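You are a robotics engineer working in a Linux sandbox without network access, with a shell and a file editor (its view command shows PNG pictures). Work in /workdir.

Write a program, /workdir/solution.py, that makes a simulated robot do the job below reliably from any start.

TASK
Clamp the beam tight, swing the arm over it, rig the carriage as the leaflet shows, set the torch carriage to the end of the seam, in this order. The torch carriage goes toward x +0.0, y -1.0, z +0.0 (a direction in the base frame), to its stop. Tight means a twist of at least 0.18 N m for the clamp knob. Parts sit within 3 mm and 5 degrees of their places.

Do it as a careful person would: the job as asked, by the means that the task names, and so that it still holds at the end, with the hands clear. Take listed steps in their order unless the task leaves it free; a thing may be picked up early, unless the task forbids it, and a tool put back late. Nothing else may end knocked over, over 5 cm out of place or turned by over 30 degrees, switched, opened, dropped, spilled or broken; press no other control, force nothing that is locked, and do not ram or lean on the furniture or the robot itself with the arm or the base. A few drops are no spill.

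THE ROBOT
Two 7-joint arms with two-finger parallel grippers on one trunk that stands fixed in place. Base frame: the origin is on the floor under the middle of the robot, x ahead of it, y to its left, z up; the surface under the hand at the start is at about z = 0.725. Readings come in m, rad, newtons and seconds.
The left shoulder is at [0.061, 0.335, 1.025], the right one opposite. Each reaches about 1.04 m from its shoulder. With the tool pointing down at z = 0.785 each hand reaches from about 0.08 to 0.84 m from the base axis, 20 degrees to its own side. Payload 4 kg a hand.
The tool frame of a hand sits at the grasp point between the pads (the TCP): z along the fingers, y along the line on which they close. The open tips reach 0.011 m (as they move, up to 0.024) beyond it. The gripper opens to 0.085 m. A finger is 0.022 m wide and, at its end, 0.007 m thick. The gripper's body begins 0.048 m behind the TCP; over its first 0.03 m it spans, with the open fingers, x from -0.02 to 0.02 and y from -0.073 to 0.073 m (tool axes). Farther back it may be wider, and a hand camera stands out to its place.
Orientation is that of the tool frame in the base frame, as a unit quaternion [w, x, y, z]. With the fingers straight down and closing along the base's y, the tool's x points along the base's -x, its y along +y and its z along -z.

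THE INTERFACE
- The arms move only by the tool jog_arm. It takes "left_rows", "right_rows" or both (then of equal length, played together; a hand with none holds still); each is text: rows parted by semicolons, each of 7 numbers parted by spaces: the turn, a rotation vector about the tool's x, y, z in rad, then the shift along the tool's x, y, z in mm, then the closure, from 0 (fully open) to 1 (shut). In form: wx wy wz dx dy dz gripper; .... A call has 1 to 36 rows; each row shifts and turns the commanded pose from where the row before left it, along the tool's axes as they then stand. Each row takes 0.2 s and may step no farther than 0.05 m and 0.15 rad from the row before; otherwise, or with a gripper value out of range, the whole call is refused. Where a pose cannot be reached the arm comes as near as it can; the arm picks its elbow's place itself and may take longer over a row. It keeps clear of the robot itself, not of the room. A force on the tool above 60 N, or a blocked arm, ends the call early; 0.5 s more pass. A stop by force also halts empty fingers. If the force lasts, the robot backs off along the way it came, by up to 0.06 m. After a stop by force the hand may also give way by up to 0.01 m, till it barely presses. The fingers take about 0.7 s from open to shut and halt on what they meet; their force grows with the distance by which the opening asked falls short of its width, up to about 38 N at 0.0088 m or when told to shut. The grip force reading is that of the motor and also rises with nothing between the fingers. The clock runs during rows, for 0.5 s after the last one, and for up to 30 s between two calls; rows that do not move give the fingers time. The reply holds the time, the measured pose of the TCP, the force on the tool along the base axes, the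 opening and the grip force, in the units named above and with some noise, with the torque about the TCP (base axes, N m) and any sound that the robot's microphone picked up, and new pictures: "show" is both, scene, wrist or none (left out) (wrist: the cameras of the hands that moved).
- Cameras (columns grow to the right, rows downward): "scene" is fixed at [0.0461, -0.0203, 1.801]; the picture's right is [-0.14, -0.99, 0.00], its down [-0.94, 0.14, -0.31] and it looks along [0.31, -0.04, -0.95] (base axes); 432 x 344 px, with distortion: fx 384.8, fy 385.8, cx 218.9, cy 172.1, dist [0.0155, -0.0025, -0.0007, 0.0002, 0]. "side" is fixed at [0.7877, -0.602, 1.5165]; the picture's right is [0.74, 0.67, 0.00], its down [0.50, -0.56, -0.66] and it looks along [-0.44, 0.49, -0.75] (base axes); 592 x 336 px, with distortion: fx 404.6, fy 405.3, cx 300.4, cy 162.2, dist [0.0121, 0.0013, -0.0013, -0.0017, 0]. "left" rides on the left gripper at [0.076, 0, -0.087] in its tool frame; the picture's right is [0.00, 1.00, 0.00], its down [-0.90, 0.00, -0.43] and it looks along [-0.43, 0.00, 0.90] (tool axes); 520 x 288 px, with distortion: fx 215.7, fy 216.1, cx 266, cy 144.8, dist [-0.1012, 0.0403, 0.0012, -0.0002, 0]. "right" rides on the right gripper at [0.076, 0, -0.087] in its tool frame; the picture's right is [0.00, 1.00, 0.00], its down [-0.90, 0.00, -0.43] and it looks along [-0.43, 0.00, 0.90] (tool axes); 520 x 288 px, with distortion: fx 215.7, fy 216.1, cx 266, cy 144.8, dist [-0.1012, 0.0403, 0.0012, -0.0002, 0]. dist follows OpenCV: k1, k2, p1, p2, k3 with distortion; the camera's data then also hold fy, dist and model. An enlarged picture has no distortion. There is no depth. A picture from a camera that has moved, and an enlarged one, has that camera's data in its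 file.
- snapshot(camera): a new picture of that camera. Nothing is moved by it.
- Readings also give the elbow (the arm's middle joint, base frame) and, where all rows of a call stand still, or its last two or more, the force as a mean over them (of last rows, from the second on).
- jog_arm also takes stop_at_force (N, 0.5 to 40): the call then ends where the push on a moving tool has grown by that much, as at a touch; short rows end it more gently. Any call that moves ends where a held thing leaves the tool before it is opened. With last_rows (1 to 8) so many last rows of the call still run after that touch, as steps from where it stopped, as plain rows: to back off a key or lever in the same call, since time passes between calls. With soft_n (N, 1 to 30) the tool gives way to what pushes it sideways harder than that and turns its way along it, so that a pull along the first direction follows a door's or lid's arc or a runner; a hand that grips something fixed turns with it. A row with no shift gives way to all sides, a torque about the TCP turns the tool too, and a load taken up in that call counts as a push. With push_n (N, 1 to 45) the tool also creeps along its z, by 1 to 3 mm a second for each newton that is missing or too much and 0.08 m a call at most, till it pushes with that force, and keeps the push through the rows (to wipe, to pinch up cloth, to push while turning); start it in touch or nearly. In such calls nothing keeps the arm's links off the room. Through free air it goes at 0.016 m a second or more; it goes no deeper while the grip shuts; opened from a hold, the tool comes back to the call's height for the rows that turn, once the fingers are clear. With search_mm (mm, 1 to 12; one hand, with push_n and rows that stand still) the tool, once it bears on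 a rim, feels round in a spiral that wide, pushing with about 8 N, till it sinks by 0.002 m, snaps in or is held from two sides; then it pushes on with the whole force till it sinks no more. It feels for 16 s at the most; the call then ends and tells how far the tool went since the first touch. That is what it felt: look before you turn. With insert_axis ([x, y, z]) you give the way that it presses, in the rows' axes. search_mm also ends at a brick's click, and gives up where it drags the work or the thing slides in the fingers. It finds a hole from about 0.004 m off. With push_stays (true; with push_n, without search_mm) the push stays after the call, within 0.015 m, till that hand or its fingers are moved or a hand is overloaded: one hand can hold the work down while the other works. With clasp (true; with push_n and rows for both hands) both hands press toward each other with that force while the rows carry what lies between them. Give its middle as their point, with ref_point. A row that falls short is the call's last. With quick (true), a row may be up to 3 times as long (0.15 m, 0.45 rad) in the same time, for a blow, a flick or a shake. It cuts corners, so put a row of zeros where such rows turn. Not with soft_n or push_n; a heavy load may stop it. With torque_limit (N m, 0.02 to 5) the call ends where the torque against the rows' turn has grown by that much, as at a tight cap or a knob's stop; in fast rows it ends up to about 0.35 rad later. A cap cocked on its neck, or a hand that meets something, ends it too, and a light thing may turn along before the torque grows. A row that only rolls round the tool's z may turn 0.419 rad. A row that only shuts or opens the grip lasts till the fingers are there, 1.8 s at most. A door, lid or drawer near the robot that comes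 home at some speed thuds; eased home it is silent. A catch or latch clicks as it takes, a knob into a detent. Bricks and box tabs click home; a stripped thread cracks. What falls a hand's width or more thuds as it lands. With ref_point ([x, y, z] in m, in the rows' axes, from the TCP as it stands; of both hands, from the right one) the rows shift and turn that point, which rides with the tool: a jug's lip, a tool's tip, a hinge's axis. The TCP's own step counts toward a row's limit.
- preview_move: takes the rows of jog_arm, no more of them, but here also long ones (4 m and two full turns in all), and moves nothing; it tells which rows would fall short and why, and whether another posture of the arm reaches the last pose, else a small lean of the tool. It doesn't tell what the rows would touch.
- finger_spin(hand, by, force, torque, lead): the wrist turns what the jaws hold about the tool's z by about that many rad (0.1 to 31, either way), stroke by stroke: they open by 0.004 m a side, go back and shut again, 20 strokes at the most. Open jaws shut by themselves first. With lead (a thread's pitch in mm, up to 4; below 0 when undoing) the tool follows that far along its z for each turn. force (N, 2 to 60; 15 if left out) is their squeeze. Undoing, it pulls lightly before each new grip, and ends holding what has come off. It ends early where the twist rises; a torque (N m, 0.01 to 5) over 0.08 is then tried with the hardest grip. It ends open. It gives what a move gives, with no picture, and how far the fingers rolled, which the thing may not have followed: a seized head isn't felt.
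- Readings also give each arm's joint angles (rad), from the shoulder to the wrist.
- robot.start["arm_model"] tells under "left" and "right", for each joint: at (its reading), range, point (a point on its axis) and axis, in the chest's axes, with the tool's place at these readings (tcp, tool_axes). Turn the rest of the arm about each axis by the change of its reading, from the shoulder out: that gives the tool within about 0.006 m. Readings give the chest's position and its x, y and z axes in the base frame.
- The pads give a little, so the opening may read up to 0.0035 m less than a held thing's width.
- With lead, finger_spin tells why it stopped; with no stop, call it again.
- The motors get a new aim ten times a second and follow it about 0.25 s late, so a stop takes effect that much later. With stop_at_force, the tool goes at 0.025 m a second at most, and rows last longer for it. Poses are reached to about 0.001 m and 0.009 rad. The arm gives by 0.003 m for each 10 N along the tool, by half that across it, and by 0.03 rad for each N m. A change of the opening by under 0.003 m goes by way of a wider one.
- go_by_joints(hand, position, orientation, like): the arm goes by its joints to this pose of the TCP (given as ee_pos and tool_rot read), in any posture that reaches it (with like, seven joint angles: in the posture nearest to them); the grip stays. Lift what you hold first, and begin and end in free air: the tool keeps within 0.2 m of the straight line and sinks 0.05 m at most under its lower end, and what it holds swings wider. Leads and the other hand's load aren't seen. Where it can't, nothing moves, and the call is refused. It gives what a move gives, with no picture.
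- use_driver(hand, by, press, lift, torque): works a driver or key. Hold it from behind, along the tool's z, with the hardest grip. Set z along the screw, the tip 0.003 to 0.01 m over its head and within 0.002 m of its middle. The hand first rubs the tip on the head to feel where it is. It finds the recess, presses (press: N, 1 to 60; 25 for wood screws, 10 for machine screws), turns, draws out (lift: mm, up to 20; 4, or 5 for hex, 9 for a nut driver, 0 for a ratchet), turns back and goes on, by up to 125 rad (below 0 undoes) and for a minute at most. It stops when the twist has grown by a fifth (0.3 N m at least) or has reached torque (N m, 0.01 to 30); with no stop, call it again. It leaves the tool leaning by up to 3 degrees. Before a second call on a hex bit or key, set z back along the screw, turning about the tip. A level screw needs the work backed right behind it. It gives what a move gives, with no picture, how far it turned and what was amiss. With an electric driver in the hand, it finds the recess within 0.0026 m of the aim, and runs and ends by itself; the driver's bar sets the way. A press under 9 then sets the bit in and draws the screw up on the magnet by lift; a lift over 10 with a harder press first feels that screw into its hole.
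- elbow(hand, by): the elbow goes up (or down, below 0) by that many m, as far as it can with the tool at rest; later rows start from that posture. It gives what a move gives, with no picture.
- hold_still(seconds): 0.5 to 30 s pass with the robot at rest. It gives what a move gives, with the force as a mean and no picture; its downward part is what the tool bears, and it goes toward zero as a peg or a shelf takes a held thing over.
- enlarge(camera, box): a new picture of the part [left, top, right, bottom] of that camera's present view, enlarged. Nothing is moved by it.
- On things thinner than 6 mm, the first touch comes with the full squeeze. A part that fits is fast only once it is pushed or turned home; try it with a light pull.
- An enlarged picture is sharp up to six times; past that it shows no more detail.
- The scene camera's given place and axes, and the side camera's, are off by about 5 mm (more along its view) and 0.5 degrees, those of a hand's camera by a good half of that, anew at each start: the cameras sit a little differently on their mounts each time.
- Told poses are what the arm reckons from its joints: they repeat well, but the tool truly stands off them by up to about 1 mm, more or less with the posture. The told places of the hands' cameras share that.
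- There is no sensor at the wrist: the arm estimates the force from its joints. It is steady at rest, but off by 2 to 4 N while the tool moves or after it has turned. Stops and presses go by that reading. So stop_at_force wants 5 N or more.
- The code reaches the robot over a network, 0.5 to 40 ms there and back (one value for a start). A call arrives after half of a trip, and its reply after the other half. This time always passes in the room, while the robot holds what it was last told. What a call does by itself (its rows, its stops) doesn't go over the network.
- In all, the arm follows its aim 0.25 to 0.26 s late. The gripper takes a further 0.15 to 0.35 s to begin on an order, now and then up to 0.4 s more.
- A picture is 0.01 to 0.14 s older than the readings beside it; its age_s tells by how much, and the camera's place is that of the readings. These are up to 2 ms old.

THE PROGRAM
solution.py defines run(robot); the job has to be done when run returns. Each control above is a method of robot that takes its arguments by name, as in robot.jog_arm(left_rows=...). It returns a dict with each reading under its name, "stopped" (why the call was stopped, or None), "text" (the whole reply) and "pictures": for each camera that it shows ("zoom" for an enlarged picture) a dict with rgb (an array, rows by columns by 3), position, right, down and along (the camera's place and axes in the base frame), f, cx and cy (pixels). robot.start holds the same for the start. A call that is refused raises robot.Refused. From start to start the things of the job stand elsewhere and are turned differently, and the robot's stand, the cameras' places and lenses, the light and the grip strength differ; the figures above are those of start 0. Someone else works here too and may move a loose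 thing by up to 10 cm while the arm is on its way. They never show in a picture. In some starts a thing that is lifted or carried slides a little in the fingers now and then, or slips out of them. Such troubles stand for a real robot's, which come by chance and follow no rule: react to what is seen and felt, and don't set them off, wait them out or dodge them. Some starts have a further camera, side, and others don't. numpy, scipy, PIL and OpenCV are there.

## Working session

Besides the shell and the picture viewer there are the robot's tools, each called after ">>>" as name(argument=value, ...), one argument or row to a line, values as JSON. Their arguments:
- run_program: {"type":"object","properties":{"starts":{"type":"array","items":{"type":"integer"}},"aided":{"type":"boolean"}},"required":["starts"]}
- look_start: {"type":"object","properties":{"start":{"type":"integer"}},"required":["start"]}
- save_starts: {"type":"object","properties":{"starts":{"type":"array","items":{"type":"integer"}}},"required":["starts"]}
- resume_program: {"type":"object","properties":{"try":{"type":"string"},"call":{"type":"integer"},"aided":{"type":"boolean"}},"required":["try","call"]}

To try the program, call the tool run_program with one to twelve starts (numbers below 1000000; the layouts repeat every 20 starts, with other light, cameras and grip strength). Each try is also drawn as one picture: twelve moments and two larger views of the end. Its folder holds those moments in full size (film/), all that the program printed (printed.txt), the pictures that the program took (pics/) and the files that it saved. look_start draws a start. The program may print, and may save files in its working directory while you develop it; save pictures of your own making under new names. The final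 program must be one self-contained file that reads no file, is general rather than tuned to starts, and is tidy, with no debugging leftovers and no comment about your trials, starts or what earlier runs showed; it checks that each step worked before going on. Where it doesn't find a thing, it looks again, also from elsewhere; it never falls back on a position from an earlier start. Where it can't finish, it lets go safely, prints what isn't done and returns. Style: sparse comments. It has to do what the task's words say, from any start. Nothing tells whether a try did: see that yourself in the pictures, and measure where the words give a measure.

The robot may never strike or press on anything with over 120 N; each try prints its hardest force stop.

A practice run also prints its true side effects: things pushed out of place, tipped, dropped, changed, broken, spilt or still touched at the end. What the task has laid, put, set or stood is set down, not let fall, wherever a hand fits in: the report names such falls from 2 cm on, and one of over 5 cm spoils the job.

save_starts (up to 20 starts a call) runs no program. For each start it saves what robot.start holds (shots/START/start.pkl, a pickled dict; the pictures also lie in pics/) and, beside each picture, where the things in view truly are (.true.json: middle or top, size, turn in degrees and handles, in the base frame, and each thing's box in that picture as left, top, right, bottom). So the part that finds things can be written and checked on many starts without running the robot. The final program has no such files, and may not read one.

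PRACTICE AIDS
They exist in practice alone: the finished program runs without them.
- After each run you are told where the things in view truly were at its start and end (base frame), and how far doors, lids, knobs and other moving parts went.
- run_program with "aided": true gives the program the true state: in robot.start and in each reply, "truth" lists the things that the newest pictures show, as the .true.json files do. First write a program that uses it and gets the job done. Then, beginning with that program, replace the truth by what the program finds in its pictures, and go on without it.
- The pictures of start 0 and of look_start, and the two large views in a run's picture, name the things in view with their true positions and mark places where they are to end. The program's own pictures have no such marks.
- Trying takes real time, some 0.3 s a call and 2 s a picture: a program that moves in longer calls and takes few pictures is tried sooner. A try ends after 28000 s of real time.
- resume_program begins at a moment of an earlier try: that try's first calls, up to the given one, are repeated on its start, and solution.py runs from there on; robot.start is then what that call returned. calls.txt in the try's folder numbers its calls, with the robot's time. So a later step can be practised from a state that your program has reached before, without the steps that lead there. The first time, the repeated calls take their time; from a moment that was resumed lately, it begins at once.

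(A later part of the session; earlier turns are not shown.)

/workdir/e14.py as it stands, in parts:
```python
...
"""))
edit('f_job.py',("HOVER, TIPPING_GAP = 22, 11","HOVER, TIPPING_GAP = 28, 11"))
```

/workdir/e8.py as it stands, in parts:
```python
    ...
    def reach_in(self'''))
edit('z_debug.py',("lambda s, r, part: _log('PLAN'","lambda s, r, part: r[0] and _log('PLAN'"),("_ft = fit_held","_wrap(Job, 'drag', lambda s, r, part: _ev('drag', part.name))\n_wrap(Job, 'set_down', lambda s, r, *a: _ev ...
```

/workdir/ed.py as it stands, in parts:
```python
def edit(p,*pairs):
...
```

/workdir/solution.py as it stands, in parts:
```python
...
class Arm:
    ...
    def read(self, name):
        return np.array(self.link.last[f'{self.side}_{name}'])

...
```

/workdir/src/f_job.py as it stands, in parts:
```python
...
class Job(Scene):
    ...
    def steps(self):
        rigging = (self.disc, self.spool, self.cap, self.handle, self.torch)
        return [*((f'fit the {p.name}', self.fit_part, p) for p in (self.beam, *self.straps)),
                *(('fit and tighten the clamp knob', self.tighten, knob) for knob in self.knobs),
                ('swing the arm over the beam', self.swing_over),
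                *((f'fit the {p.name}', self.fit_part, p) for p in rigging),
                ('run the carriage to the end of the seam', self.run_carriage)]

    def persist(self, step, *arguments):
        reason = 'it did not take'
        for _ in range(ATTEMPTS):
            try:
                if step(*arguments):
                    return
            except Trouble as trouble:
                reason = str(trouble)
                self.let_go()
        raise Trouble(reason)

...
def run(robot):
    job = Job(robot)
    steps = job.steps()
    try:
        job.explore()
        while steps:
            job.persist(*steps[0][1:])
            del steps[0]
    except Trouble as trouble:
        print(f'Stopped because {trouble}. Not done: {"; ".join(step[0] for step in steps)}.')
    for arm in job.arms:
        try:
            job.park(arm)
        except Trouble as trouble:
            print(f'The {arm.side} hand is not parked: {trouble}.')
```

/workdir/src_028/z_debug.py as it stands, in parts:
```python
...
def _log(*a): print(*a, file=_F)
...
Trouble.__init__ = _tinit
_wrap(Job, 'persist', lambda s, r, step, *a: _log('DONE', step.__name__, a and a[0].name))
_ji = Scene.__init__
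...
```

>>> run_program(
  starts=[255,256,257,258,259,260,261,262,263,264,265,266],
)

```text
start 255: the program ran to its end; ended at 1191 s after 619 calls; force stops 0; side effects: none; picture: runs/037_start255/film.png
truly, at the start (base frame, m): short tacked beam middle [0.295, 0.064, 0.737], turned -87.0 degrees; clamp strap middle [0.303, 0.441, 0.731], turned 60.0 degrees; clamp strap middle [0.433, -0.225, 0.731], turned 116.0 degrees; brake disc middle [0.465, 0.504, 0.73], turned -162.0 degrees; mini wire spool middle [0.449, 0.351, 0.738], turned -155.0 degrees; clamp knob middle [0.278, 0.331, 0.733], turned -107.0 degrees; clamp knob middle [0.466, -0.4, 0.733], turned -97.0 degrees; machine torch middle [0.568, -0.233, 0.798], turned -96.0 degrees; push handle middle [0.561, -0.298, 0.835], turned -96.0 degrees; spool cap middle [0.381, 0.4, 0.733], turned -102.0 degrees; torch carriage middle [0.511, 0.175, 0.767], slid to 0.0 (shut 0.0, open 0.22); swing arm middle [0.511, 0.115, 0.861], turned to 0.0 degrees (shut 0.0, open 90.0); seam rig leaflet middle [0.806, 0.167, 0.858], turned -94.0 degrees; torch block middle [0.565, -0.263, 0.771], turned -96.0 degrees
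truly, at the end (base frame, m): short tacked beam middle [0.401, 0.051, 0.759], turned -90.0 degrees; clamp strap middle [0.37, 0.211, 0.778], turned 90.0 degrees; clamp strap middle [0.37, -0.11, 0.778], turned 90.0 degrees; brake disc middle [0.511, 0.001, 0.782], turned -120.0 degrees; mini wire spool middle [0.511, 0.0, 0.8], turned -89.0 degrees; clamp knob middle [0.37, 0.21, 0.792], turned -117.0 degrees; clamp knob middle [0.37, -0.11, 0.792], turned -155.0 degrees; machine torch middle [0.401, -0.06, 0.85], turned -90.0 degrees; push handle middle [0.511, -0.104, 0.795], turned 0.0 degrees; spool cap middle [0.511, 0.0, 0.821], turned -169.0 degrees; torch carriage middle [0.511, -0.045, 0.767], slid to 0.22 (shut 0.0, open 0.22)
truly, parts that move: torch carriage slides from 0 (shut) to 220 (open) mm: 0 at the start, 0 to 220 on the way, 220 at the end; swing arm turns from 0 (shut) to 90 (open) degrees: 0 at the start, 0 to 90 on the way, 89.9 at the end
t=1190 real=1141 cpu=87 280 TROUBLE the fingers did not close on the clamp knob | 316 TROUBLE the held thing left the tool

start 256: the program ran to its end; ended at 1090 s after 546 calls; force stops 0; side effects: none; picture: runs/037_start256/film.png
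truly, at the start (base frame, m): short tacked beam middle [0.298, -0.089, 0.737], turned -87.0 degrees; clamp strap middle [0.637, 0.186, 0.731], turned -162.0 degrees; clamp strap middle [0.33, -0.392, 0.731], turned -50.0 degrees; brake disc middle [0.644, 0.283, 0.73], turned 170.0 degrees; mini wire spool middle [0.413, 0.251, 0.738], turned -78.0 degrees; clamp knob middle [0.549, 0.361, 0.733], turned -129.0 degrees; clamp knob middle [0.257, -0.311, 0.733], turned 11.0 degrees; machine torch middle [0.606, -0.348, 0.798], turned -87.0 degrees; push handle middle [0.61, -0.413, 0.835], turned -87.0 degrees; spool cap middle [0.326, 0.23, 0.733], turned -119.0 degrees; torch carriage middle [0.511, 0.075, 0.767], slid to 0.0 (shut 0.0, open 0.22); swing arm middle [0.511, 0.015, 0.861], turned to 0.0 degrees (shut 0.0, open 90.0); torch block middle [0.608, -0.378, 0.771], turned -87.0 degrees; seam rig leaflet middle [0.806, -0.034, 0.858], turned -95.0 degrees
truly, at the end (base frame, m): short tacked beam middle [0.401, -0.05, 0.759], turned -90.0 degrees; clamp strap middle [0.37, 0.11, 0.778], turned -90.0 degrees; clamp strap middle [0.37, -0.21, 0.778], turned -90.0 degrees; brake disc middle [0.51, -0.1, 0.782], turned -119.0 degrees; mini wire spool middle [0.511, -0.1, 0.8], turned -158.0 degrees; clamp knob middle [0.37, 0.11, 0.792], turned -150.0 degrees; clamp knob middle [0.37, -0.21, 0.792], turned -26.0 degrees; machine torch middle [0.401, -0.16, 0.85], turned -90.0 degrees; push handle middle [0.511, -0.204, 0.796], turned 0.0 degrees; spool cap middle [0.511, -0.1, 0.821], turned -153.0 degrees; torch carriage middle [0.511, -0.145, 0.767], slid to 0.22 (shut 0.0, open 0.22); torch block middle [0.608, -0.378, 0.771], turned -87.0 degrees
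truly, parts that move: torch carriage slides from 0 (shut) to 220 (open) mm: 0 at the start, 0 to 220 on the way, 220 at the end; swing arm turns from 0 (shut) to 90 (open) degrees: 0 at the start, 0 to 90 on the way, 90 at the end
t=1090 real=1073 cpu=72

start 257: the program ran to its end; ended at 1129 s after 560 calls; force stops 0; side effects: none; picture: runs/037_start257/film.png
truly, at the start (base frame, m): short tacked beam middle [0.376, -0.041, 0.737], turned 87.0 degrees; clamp strap middle [0.547, 0.538, 0.731], turned -177.0 degrees; clamp strap middle [0.722, -0.386, 0.731], turned -117.0 degrees; brake disc middle [0.657, 0.33, 0.73], turned -40.0 degrees; mini wire spool middle [0.459, 0.347, 0.738], turned -78.0 degrees; clamp knob middle [0.375, 0.279, 0.733], turned 100.0 degrees; clamp knob middle [0.7, -0.096, 0.733], turned -102.0 degrees; machine torch middle [0.658, -0.248, 0.798], turned -111.0 degrees; push handle middle [0.634, -0.309, 0.835], turned -111.0 degrees; spool cap middle [0.721, 0.311, 0.733], turned -117.0 degrees; torch carriage middle [0.611, 0.175, 0.767], slid to 0.0 (shut 0.0, open 0.22); swing arm middle [0.611, 0.115, 0.861], turned to 0.0 degrees (shut 0.0, open 90.0); torch block middle [0.647, -0.276, 0.771], turned -111.0 degrees
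truly, at the end (base frame, m): short tacked beam middle [0.501, 0.05, 0.759], turned 90.0 degrees; clamp strap middle [0.47, 0.209, 0.778], turned 87.0 degrees; clamp strap middle [0.47, -0.111, 0.778], turned -93.0 degrees; brake disc middle [0.611, 0.001, 0.782], turned 19.0 degrees; mini wire spool middle [0.611, 0.001, 0.8], turned -1.0 degrees; clamp knob middle [0.47, 0.21, 0.792], turned 74.0 degrees; clamp knob middle [0.47, -0.11, 0.792], turned -139.0 degrees; machine torch middle [0.501, -0.06, 0.85], turned -105.0 degrees; push handle middle [0.611, -0.104, 0.795], turned -31.0 degrees; spool cap middle [0.611, 0.0, 0.821], turned -176.0 degrees; torch carriage middle [0.611, -0.045, 0.767], slid to 0.22 (shut 0.0, open 0.22)
truly, parts that move: torch carriage slides from 0 (shut) to 220 (open) mm: 0 at the start, 0 to 220 on the way, 220 at the end; swing arm turns from 0 (shut) to 90 (open) degrees: 0 at the start, 0 to 90 on the way, 90 at the end
t=1129 real=1081 cpu=74 search clamp knob | search torch

start 258: the program ran to its end; ended at 1163 s after 580 calls; force stops 0; side effects: none; picture: runs/037_start258/film.png
truly, at the start (base frame, m): short tacked beam middle [0.351, 0.101, 0.737], turned 94.0 degrees; clamp strap middle [0.521, 0.5, 0.731], turned 109.0 degrees; clamp strap middle [0.487, -0.179, 0.731], turned 172.0 degrees; brake disc middle [0.381, 0.527, 0.73], turned -89.0 degrees; mini wire spool middle [0.583, 0.652, 0.738], turned -116.0 degrees; clamp knob middle [0.453, 0.442, 0.733], turned -70.0 degrees; clamp knob middle [0.4, -0.14, 0.733], turned 110.0 degrees; machine torch middle [0.666, -0.11, 0.798], turned -118.0 degrees; push handle middle [0.635, -0.168, 0.835], turned -118.0 degrees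; spool cap middle [0.698, 0.319, 0.733], turned 133.0 degrees; torch carriage middle [0.561, 0.275, 0.767], slid to 0.0 (shut 0.0, open 0.22); torch block middle [0.652, -0.137, 0.771], turned -118.0 degrees; swing arm middle [0.561, 0.215, 0.861], turned to 0.0 degrees (shut 0.0, open 90.0); seam rig leaflet middle [0.841, 0.026, 0.858], turned -95.0 degrees
truly, at the end (base frame, m): short tacked beam middle [0.451, 0.15, 0.759], turned 90.0 degrees; clamp strap middle [0.42, 0.31, 0.778], turned 90.0 degrees; clamp strap middle [0.421, -0.01, 0.778], turned 90.0 degrees; brake disc middle [0.561, 0.1, 0.782], turned -63.0 degrees; mini wire spool middle [0.562, 0.1, 0.8], turned -71.0 degrees; clamp knob middle [0.42, 0.31, 0.792], turned -99.0 degrees; clamp knob middle [0.42, -0.01, 0.792], turned 82.0 degrees; machine torch middle [0.451, 0.04, 0.85], turned -120.0 degrees; push handle middle [0.561, -0.003, 0.795], turned 0.0 degrees; spool cap middle [0.561, 0.1, 0.821], turned -169.0 degrees; torch carriage middle [0.561, 0.055, 0.767], slid to 0.22 (shut 0.0, open 0.22)
truly, parts that move: torch carriage slides from 0 (shut) to 220 (open) mm: 0 at the start, 0 to 220 on the way, 220 at the end; swing arm turns from 0 (shut) to 90 (open) degrees: 0 at the start, 0 to 90 on the way, 90 at the end
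t=1163 real=1084 cpu=77 by_joints | by_joints | 285 TROUBLE the fingers did not close on the clamp knob

start 259: the program ran to its end; ended at 1097 s after 551 calls; force stops 0; side effects: none; picture: runs/037_start259/film.png
truly, at the start (base frame, m): short tacked beam middle [0.389, 0.161, 0.737], turned -89.0 degrees; clamp strap middle [0.557, 0.582, 0.731], turned 19.0 degrees; clamp strap middle [0.452, -0.282, 0.731], turned -127.0 degrees; brake disc middle [0.784, 0.505, 0.73], turned 154.0 degrees; mini wire spool middle [0.73, 0.384, 0.738], turned 74.0 degrees; clamp knob middle [0.421, 0.502, 0.733], turned 61.0 degrees; clamp knob middle [0.43, -0.178, 0.733], turned -140.0 degrees; machine torch middle [0.61, -0.158, 0.798], turned -64.0 degrees; push handle middle [0.639, -0.216, 0.835], turned -64.0 degrees; spool cap middle [0.672, 0.474, 0.733], turned 83.0 degrees; torch carriage middle [0.611, 0.275, 0.767], slid to 0.0 (shut 0.0, open 0.22); swing arm middle [0.611, 0.215, 0.861], turned to 0.0 degrees (shut 0.0, open 90.0); torch block middle [0.623, -0.185, 0.771], turned -64.0 degrees; seam rig leaflet middle [0.853, 0.084, 0.858], turned -97.0 degrees
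truly, at the end (base frame, m): short tacked beam middle [0.501, 0.15, 0.759], turned -90.0 degrees; clamp strap middle [0.47, 0.31, 0.778], turned -90.0 degrees; clamp strap middle [0.47, -0.011, 0.778], turned -93.0 degrees; brake disc middle [0.611, 0.1, 0.782], turned 46.0 degrees; mini wire spool middle [0.611, 0.1, 0.8], turned 144.0 degrees; clamp knob middle [0.47, 0.31, 0.792], turned 22.0 degrees; clamp knob middle [0.47, -0.01, 0.792], turned -166.0 degrees; machine torch middle [0.501, 0.04, 0.85], turned -60.0 degrees; push handle middle [0.611, -0.004, 0.795], turned 60.0 degrees; spool cap middle [0.611, 0.1, 0.821], turned 125.0 degrees; torch carriage middle [0.611, 0.055, 0.767], slid to 0.22 (shut 0.0, open 0.22)
truly, parts that move: torch carriage slides from 0 (shut) to 220 (open) mm: 0 at the start, 0 to 220 on the way, 220 at the end; swing arm turns from 0 (shut) to 90 (open) degrees: 0 at the start, 0 to 90 on the way, 90 at the end
t=1097 real=1054 cpu=70

start 260: the program ran to its end; ended at 1214 s after 612 calls; force stops 0; side effects: none; picture: runs/037_start260/film.png
truly, at the start (base frame, m): short tacked beam middle [0.292, -0.045, 0.737], turned -92.0 degrees; clamp strap middle [0.605, 0.014, 0.731], turned 14.0 degrees; clamp strap middle [0.372, -0.426, 0.731], turned -139.0 degrees; brake disc middle [0.484, 0.311, 0.73], turned 109.0 degrees; mini wire spool middle [0.64, 0.216, 0.738], turned -35.0 degrees; clamp knob middle [0.329, 0.236, 0.733], turned 147.0 degrees; clamp knob middle [0.6, -0.079, 0.733], turned 110.0 degrees; machine torch middle [0.52, -0.367, 0.798], turned -74.0 degrees; push handle middle [0.538, -0.429, 0.835], turned -74.0 degrees; spool cap middle [0.373, 0.398, 0.733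], turned -149.0 degrees; torch carriage middle [0.511, 0.075, 0.767], slid to 0.0 (shut 0.0, open 0.22); swing arm middle [0.511, 0.015, 0.861], turned to 0.0 degrees (shut 0.0, open 90.0); torch block middle [0.528, -0.396, 0.771], turned -74.0 degrees; seam rig leaflet middle [0.761, -0.099, 0.858], turned -96.0 degrees
truly, at the end (base frame, m): short tacked beam middle [0.401, -0.05, 0.759], turned -90.0 degrees; clamp strap middle [0.37, 0.11, 0.778], turned 90.0 degrees; clamp strap middle [0.37, -0.211, 0.778], turned -93.0 degrees; brake disc middle [0.511, -0.1, 0.782], turned 174.0 degrees; mini wire spool middle [0.511, -0.1, 0.8], turned -118.0 degrees; clamp knob middle [0.37, 0.11, 0.792], turned 124.0 degrees; clamp knob middle [0.37, -0.21, 0.792], turned 84.0 degrees; machine torch middle [0.401, -0.16, 0.85], turned -75.0 degrees; push handle middle [0.511, -0.204, 0.795], turned 31.0 degrees; spool cap middle [0.511, -0.1, 0.821], turned 41.0 degrees; torch carriage middle [0.511, -0.145, 0.767], slid to 0.22 (shut 0.0, open 0.22); torch block middle [0.528, -0.396, 0.771], turned -74.0 degrees
truly, parts that move: torch carriage slides from 0 (shut) to 220 (open) mm: 0 at the start, 0 to 220 on the way, 220 at the end; swing arm turns from 0 (shut) to 90 (open) degrees: 0 at the start, 0 to 90 on the way, 90 at the end
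t=1214 real=1235 cpu=133 426 TROUBLE the held thing left the tool | set_down spool cap

start 261: the program ran to its end; ended at 1175 s after 599 calls; force stops 0; side effects: none; picture: runs/037_start261/film.png
truly, at the start (base frame, m): short tacked beam middle [0.234, 0.053, 0.737], turned -90.0 degrees; clamp strap middle [0.463, 0.488, 0.731], turned 82.0 degrees; clamp strap middle [0.331, -0.338, 0.731], turned 85.0 degrees; brake disc middle [0.452, 0.334, 0.73], turned 68.0 degrees; mini wire spool middle [0.564, 0.32, 0.738], turned 157.0 degrees; clamp knob middle [0.264, 0.443, 0.733], turned 42.0 degrees; clamp knob middle [0.364, -0.265, 0.733], turned -26.0 degrees; machine torch middle [0.56, -0.243, 0.798], turned -76.0 degrees; push handle middle [0.576, -0.306, 0.835], turned -76.0 degrees; spool cap middle [0.233, 0.273, 0.733], turned -98.0 degrees; torch carriage middle [0.461, 0.175, 0.767], slid to 0.0 (shut 0.0, open 0.22); swing arm middle [0.461, 0.115, 0.861], turned to 0.0 degrees (shut 0.0, open 90.0); torch block middle [0.568, -0.272, 0.771], turned -76.0 degrees; seam rig leaflet middle [0.731, 0.034, 0.858], turned -94.0 degrees
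truly, at the end (base frame, m): short tacked beam middle [0.351, 0.05, 0.759], turned -90.0 degrees; clamp strap middle [0.32, 0.21, 0.778], turned 90.0 degrees; clamp strap middle [0.32, -0.11, 0.778], turned 88.0 degrees; brake disc middle [0.461, 0.0, 0.782], turned 98.0 degrees; mini wire spool middle [0.461, 0.0, 0.8], turned -132.0 degrees; clamp knob middle [0.32, 0.21, 0.792], turned 16.0 degrees; clamp knob middle [0.32, -0.11, 0.792], turned -44.0 degrees; machine torch middle [0.351, -0.06, 0.85], turned -75.0 degrees; push handle middle [0.461, -0.103, 0.795], turned 1.0 degrees; spool cap middle [0.461, 0.0, 0.821], turned -117.0 degrees; torch carriage middle [0.461, -0.045, 0.767], slid to 0.22 (shut 0.0, open 0.22)
truly, parts that move: torch carriage slides from 0 (shut) to 220 (open) mm: 0 at the start, 0 to 220 on the way, 220 at the end; swing arm turns from 0 (shut) to 90 (open) degrees: 0 at the start, 0 to 90 on the way, 90 at the end
t=1175 real=1062 cpu=71 367 TROUBLE the fingers did not close on the brake disc

start 262: the program ran to its end; ended at 1207 s after 620 calls; force stops 0; side effects: none; picture: runs/037_start262/film.png
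truly, at the start (base frame, m): short tacked beam middle [0.345, 0.177, 0.737], turned -92.0 degrees; clamp strap middle [0.625, 0.453, 0.731], turned -159.0 degrees; clamp strap middle [0.683, 0.063, 0.731], turned 54.0 degrees; brake disc middle [0.488, 0.456, 0.73], turned 77.0 degrees; mini wire spool middle [0.697, 0.446, 0.738], turned 178.0 degrees; clamp knob middle [0.425, 0.48, 0.733], turned -107.0 degrees; clamp knob middle [0.398, -0.164, 0.733], turned -8.0 degrees; machine torch middle [0.679, -0.144, 0.798], turned -122.0 degrees; push handle middle [0.644, -0.199, 0.835], turned -122.0 degrees; spool cap middle [0.438, 0.397, 0.733], turned 58.0 degrees; torch carriage middle [0.561, 0.225, 0.767], slid to 0.0 (shut 0.0, open 0.22); swing arm middle [0.561, 0.165, 0.861], turned to 0.0 degrees (shut 0.0, open 90.0); torch block middle [0.663, -0.17, 0.771], turned -122.0 degrees
truly, at the end (base frame, m): short tacked beam middle [0.451, 0.1, 0.759], turned -90.0 degrees; clamp strap middle [0.421, 0.259, 0.778], turned -93.0 degrees; clamp strap middle [0.42, -0.06, 0.778], turned 90.0 degrees; brake disc middle [0.561, 0.05, 0.782], turned -179.0 degrees; mini wire spool middle [0.561, 0.05, 0.8], turned -119.0 degrees; clamp knob middle [0.42, 0.26, 0.792], turned -129.0 degrees; clamp knob middle [0.42, -0.06, 0.792], turned -30.0 degrees; machine torch middle [0.451, -0.01, 0.85], turned -90.0 degrees; push handle middle [0.561, -0.054, 0.795], turned -45.0 degrees; spool cap middle [0.561, 0.05, 0.821], turned 106.0 degrees; torch carriage middle [0.561, 0.005, 0.767], slid to 0.22 (shut 0.0, open 0.22)
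truly, parts that move: torch carriage slides from 0 (shut) to 220 (open) mm: 0 at the start, 0 to 220 on the way, 220 at the end; swing arm turns from 0 (shut) to 90 (open) degrees: 0 at the start, 0 to 90 on the way, 90 at the end
t=1206 real=1147 cpu=82 by_joints | by_joints | 350 TROUBLE the fingers did not close on the brake disc | 390 TROUBLE the held thing left the tool

start 263: the program ran to its end; ended at 1115 s after 550 calls; force stops 0; side effects: none; picture: runs/037_start263/film.png
truly, at the start (base frame, m): short tacked beam middle [0.222, -0.002, 0.737], turned -91.0 degrees; clamp strap middle [0.561, 0.221, 0.731], turned -131.0 degrees; clamp strap middle [0.317, -0.335, 0.731], turned 37.0 degrees; brake disc middle [0.277, 0.363, 0.73], turned -103.0 degrees; mini wire spool middle [0.499, 0.344, 0.738], turned -59.0 degrees; clamp knob middle [0.364, 0.353, 0.733], turned 136.0 degrees; clamp knob middle [0.399, -0.307, 0.733], turned 161.0 degrees; machine torch middle [0.56, -0.282, 0.798], turned -111.0 degrees; push handle middle [0.537, -0.342, 0.835], turned -111.0 degrees; spool cap middle [0.406, 0.282, 0.733], turned 136.0 degrees; torch carriage middle [0.461, 0.125, 0.767], slid to 0.0 (shut 0.0, open 0.22); swing arm middle [0.461, 0.065, 0.861], turned to 0.0 degrees (shut 0.0, open 90.0); torch block middle [0.549, -0.31, 0.771], turned -111.0 degrees; seam rig leaflet middle [0.743, 0.106, 0.858], turned -99.0 degrees
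truly, at the end (base frame, m): short tacked beam middle [0.351, 0.0, 0.759], turned -90.0 degrees; clamp strap middle [0.319, 0.16, 0.778], turned -90.0 degrees; clamp strap middle [0.319, -0.16, 0.778], turned 89.0 degrees; brake disc middle [0.461, -0.05, 0.782], turned -45.0 degrees; mini wire spool middle [0.461, -0.049, 0.8], turned 7.0 degrees; clamp knob middle [0.32, 0.16, 0.792], turned 115.0 degrees; clamp knob middle [0.32, -0.16, 0.792], turned 139.0 degrees; machine torch middle [0.351, -0.11, 0.85], turned -105.0 degrees; push handle middle [0.461, -0.154, 0.795], turned -31.0 degrees; spool cap middle [0.461, -0.05, 0.821], turned 83.0 degrees; torch carriage middle [0.461, -0.095, 0.767], slid to 0.22 (shut 0.0, open 0.22); torch block middle [0.549, -0.31, 0.771], turned -111.0 degrees
truly, parts that move: torch carriage slides from 0 (shut) to 220 (open) mm: 0 at the start, 0 to 220 on the way, 220 at the end; swing arm turns from 0 (shut) to 90 (open) degrees: 0 at the start, 0 to 90 on the way, 90 at the end
t=1115 real=1074 cpu=70

start 264: the program ran to its end; ended at 1138 s after 577 calls; force stops 0; side effects: none; picture: runs/037_start264/film.png
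truly, at the start (base frame, m): short tacked beam middle [0.29, 0.253, 0.737], turned -100.0 degrees; clamp strap middle [0.427, 0.455, 0.731], turned 3.0 degrees; clamp strap middle [0.314, -0.169, 0.731], turned -148.0 degrees; brake disc middle [0.529, 0.56, 0.73], turned 106.0 degrees; mini wire spool middle [0.588, 0.213, 0.738], turned 166.0 degrees; clamp knob middle [0.364, 0.615, 0.733], turned -4.0 degrees; clamp knob middle [0.379, -0.139, 0.733], turned -10.0 degrees; machine torch middle [0.488, -0.181, 0.798], turned -92.0 degrees; push handle middle [0.486, -0.246, 0.835], turned -92.0 degrees; spool cap middle [0.543, 0.451, 0.733], turned -85.0 degrees; torch carriage middle [0.511, 0.275, 0.767], slid to 0.0 (shut 0.0, open 0.22); swing arm middle [0.511, 0.215, 0.861], turned to 0.0 degrees (shut 0.0, open 90.0); torch block middle [0.487, -0.211, 0.771], turned -92.0 degrees; seam rig leaflet middle [0.786, 0.211, 0.858], turned -81.0 degrees
truly, at the end (base frame, m): short tacked beam middle [0.401, 0.15, 0.759], turned -90.0 degrees; clamp strap middle [0.369, 0.309, 0.778], turned -90.0 degrees; clamp strap middle [0.37, -0.01, 0.778], turned -90.0 degrees; brake disc middle [0.511, 0.099, 0.782], turned 146.0 degrees; mini wire spool middle [0.511, 0.1, 0.8], turned -123.0 degrees; clamp knob middle [0.37, 0.31, 0.792], turned -38.0 degrees; clamp knob middle [0.37, -0.01, 0.792], turned -30.0 degrees; machine torch middle [0.401, 0.04, 0.85], turned -90.0 degrees; push handle middle [0.511, -0.004, 0.795], turned 45.0 degrees; spool cap middle [0.511, 0.1, 0.821], turned -36.0 degrees; torch carriage middle [0.511, 0.055, 0.767], slid to 0.22 (shut 0.0, open 0.22)
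truly, parts that move: torch carriage slides from 0 (shut) to 220 (open) mm: 0 at the start, 0 to 220 on the way, 220 at the end; swing arm turns from 0 (shut) to 90 (open) degrees: 0 at the start, 0 to 90 on the way, 90 at the end
t=1138 real=1105 cpu=75 by_joints | by_joints | 192 TROUBLE the clamp strap is not where it was

start 265: the program ran to its end; ended at 1120 s after 552 calls; force stops 0; side effects: none; picture: runs/037_start265/film.png
truly, at the start (base frame, m): short tacked beam middle [0.396, -0.11, 0.737], turned -92.0 degrees; clamp strap middle [0.507, 0.28, 0.731], turned 155.0 degrees; clamp strap middle [0.776, -0.509, 0.731], turned -126.0 degrees; brake disc middle [0.531, 0.148, 0.73], turned 150.0 degrees; mini wire spool middle [0.786, 0.133, 0.738], turned 37.0 degrees; clamp knob middle [0.711, 0.205, 0.733], turned 100.0 degrees; clamp knob middle [0.673, -0.111, 0.733], turned -75.0 degrees; machine torch middle [0.507, -0.472, 0.798], turned -116.0 degrees; push handle middle [0.479, -0.53, 0.835], turned -116.0 degrees; spool cap middle [0.707, 0.076, 0.733], turned 73.0 degrees; torch carriage middle [0.611, -0.025, 0.767], slid to 0.0 (shut 0.0, open 0.22); swing arm middle [0.611, -0.085, 0.861], turned to 0.0 degrees (shut 0.0, open 90.0); torch block middle [0.494, -0.499, 0.771], turned -116.0 degrees
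truly, at the end (base frame, m): short tacked beam middle [0.501, -0.15, 0.759], turned -90.0 degrees; clamp strap middle [0.47, 0.009, 0.778], turned 90.0 degrees; clamp strap middle [0.471, -0.311, 0.778], turned -93.0 degrees; brake disc middle [0.611, -0.2, 0.782], turned -135.0 degrees; mini wire spool middle [0.612, -0.2, 0.8], turned -26.0 degrees; clamp knob middle [0.47, 0.01, 0.792], turned 79.0 degrees; clamp knob middle [0.47, -0.31, 0.792], turned -99.0 degrees; machine torch middle [0.501, -0.26, 0.85], turned -118.0 degrees; push handle middle [0.611, -0.304, 0.795], turned 0.0 degrees; spool cap middle [0.611, -0.2, 0.821], turned 20.0 degrees; torch carriage middle [0.611, -0.245, 0.767], slid to 0.22 (shut 0.0, open 0.22); torch block middle [0.494, -0.499, 0.771], turned -116.0 degrees; swing arm middle [0.566, -0.26, 0.861], turned to 90.0 degrees (shut 0.0, open 90.0)
truly, parts that move: torch carriage slides from 0 (shut) to 220 (open) mm: 0 at the start, 0 to 220 on the way, 220 at the end; swing arm turns from 0 (shut) to 90 (open) degrees: 0 at the start, 0 to 90 on the way, 90 at the end
t=1120 real=1131 cpu=77

start 266: the program ran to its end; ended at 1115 s after 552 calls; force stops 0; side effects: none; picture: runs/037_start266/film.png
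truly, at the start (base frame, m): short tacked beam middle [0.341, -0.016, 0.737], turned -89.0 degrees; clamp strap middle [0.425, 0.291, 0.731], turned 82.0 degrees; clamp strap middle [0.358, -0.291, 0.731], turned 26.0 degrees; brake disc middle [0.466, 0.426, 0.73], turned -80.0 degrees; mini wire spool middle [0.662, 0.349, 0.738], turned 42.0 degrees; clamp knob middle [0.405, 0.355, 0.733], turned -42.0 degrees; clamp knob middle [0.414, -0.366, 0.733], turned 152.0 degrees; machine torch middle [0.495, -0.279, 0.798], turned -82.0 degrees; push handle middle [0.504, -0.344, 0.835], turned -82.0 degrees; spool cap middle [0.59, 0.294, 0.733], turned 19.0 degrees; torch carriage middle [0.561, 0.125, 0.767], slid to 0.0 (shut 0.0, open 0.22); swing arm middle [0.561, 0.065, 0.861], turned to 0.0 degrees (shut 0.0, open 90.0); torch block middle [0.499, -0.309, 0.771], turned -82.0 degrees; seam rig leaflet middle [0.732, -0.042, 0.858], turned -90.0 degrees
truly, at the end (base frame, m): short tacked beam middle [0.451, 0.0, 0.759], turned -90.0 degrees; clamp strap middle [0.42, 0.16, 0.778], turned 90.0 degrees; clamp strap middle [0.42, -0.16, 0.778], turned 90.0 degrees; brake disc middle [0.561, -0.05, 0.782], turned -34.0 degrees; mini wire spool middle [0.561, -0.05, 0.8], turned 111.0 degrees; clamp knob middle [0.42, 0.16, 0.792], turned -74.0 degrees; clamp knob middle [0.42, -0.16, 0.792], turned -137.0 degrees; machine torch middle [0.451, -0.11, 0.85], turned -72.0 degrees; push handle middle [0.561, -0.154, 0.795], turned 8.0 degrees; spool cap middle [0.561, -0.05, 0.821], turned -38.0 degrees; torch carriage middle [0.561, -0.095, 0.767], slid to 0.22 (shut 0.0, open 0.22); torch block middle [0.499, -0.309, 0.771], turned -82.0 degrees
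truly, parts that move: torch carriage slides from 0 (shut) to 220 (open) mm: 0 at the start, 0 to 220 on the way, 220 at the end; swing arm turns from 0 (shut) to 90 (open) degrees: 0 at the start, 0 to 90 on the way, 90 at the end
t=1115 real=1079 cpu=68 by_joints
```

```bash
cd /workdir; cat > e16.py <<'E'
from ed import edit
edit('f_job.py',
("    def persist(self, step, *arguments):\n","    def persist(self, aim, step, *arguments):\n"),
("                reason = str(trouble)\n","                reason = str(trouble)\n                print(f'An attempt to {aim} failed: {reason}.')\n"),
("job.persist(*steps[0][1:])","job.persist(*steps[0])"))
edit('z_debug.py',("lambda s, r, step, *a: _log('DONE'","lambda s, r, aim, step, *a: _log('DONE'"))
E
python e16.py; ./mk.sh final; awk 'length>120' solution.py; grep -nE "print\(|open\(|truth|pickle|#" solution.py | grep -v -- "-----" | cut -c1-150; python - <<'E'
import ast,re,collections
s=open('/workdir/solution.py').read(); t=ast.parse(s)
c=collections.Counter(re.findall(r'[A-Za-z_]\w*',s))
names={n.name for n in ast.walk(t) if isinstance(n,(ast.FunctionDef,ast.ClassDef))}|{n.id for n in ast.walk(t) if isinstance(n,ast.Name) and isinstance(n.ctx,ast.Store)}
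print('unused:',[n for n in names if c[n]<2])
E
md5sum solution.py
```

```text
1666 solution.py
98:# Ranges of brightness, red against green and green against blue, with the table as neutral.
272:# A part's frame lies in the middle of what the fingers hold. They close along its y; z is up.
320:        # A clipped channel may stand for a higher value.
914:# The grasp is the tool's pose in the part's frame; start and goal are the part's poses.
1365:                print(f'An attempt to {aim} failed: {reason}.')
1661:        print(f'Stopped because {trouble}. Not done: {"; ".join(step[0] for step in steps)}.')
1666:            print(f'The {arm.side} hand is not parked: {trouble}.')
unused: []
8a6f19cfd0574d9223a2630179d27f45  solution.py
```

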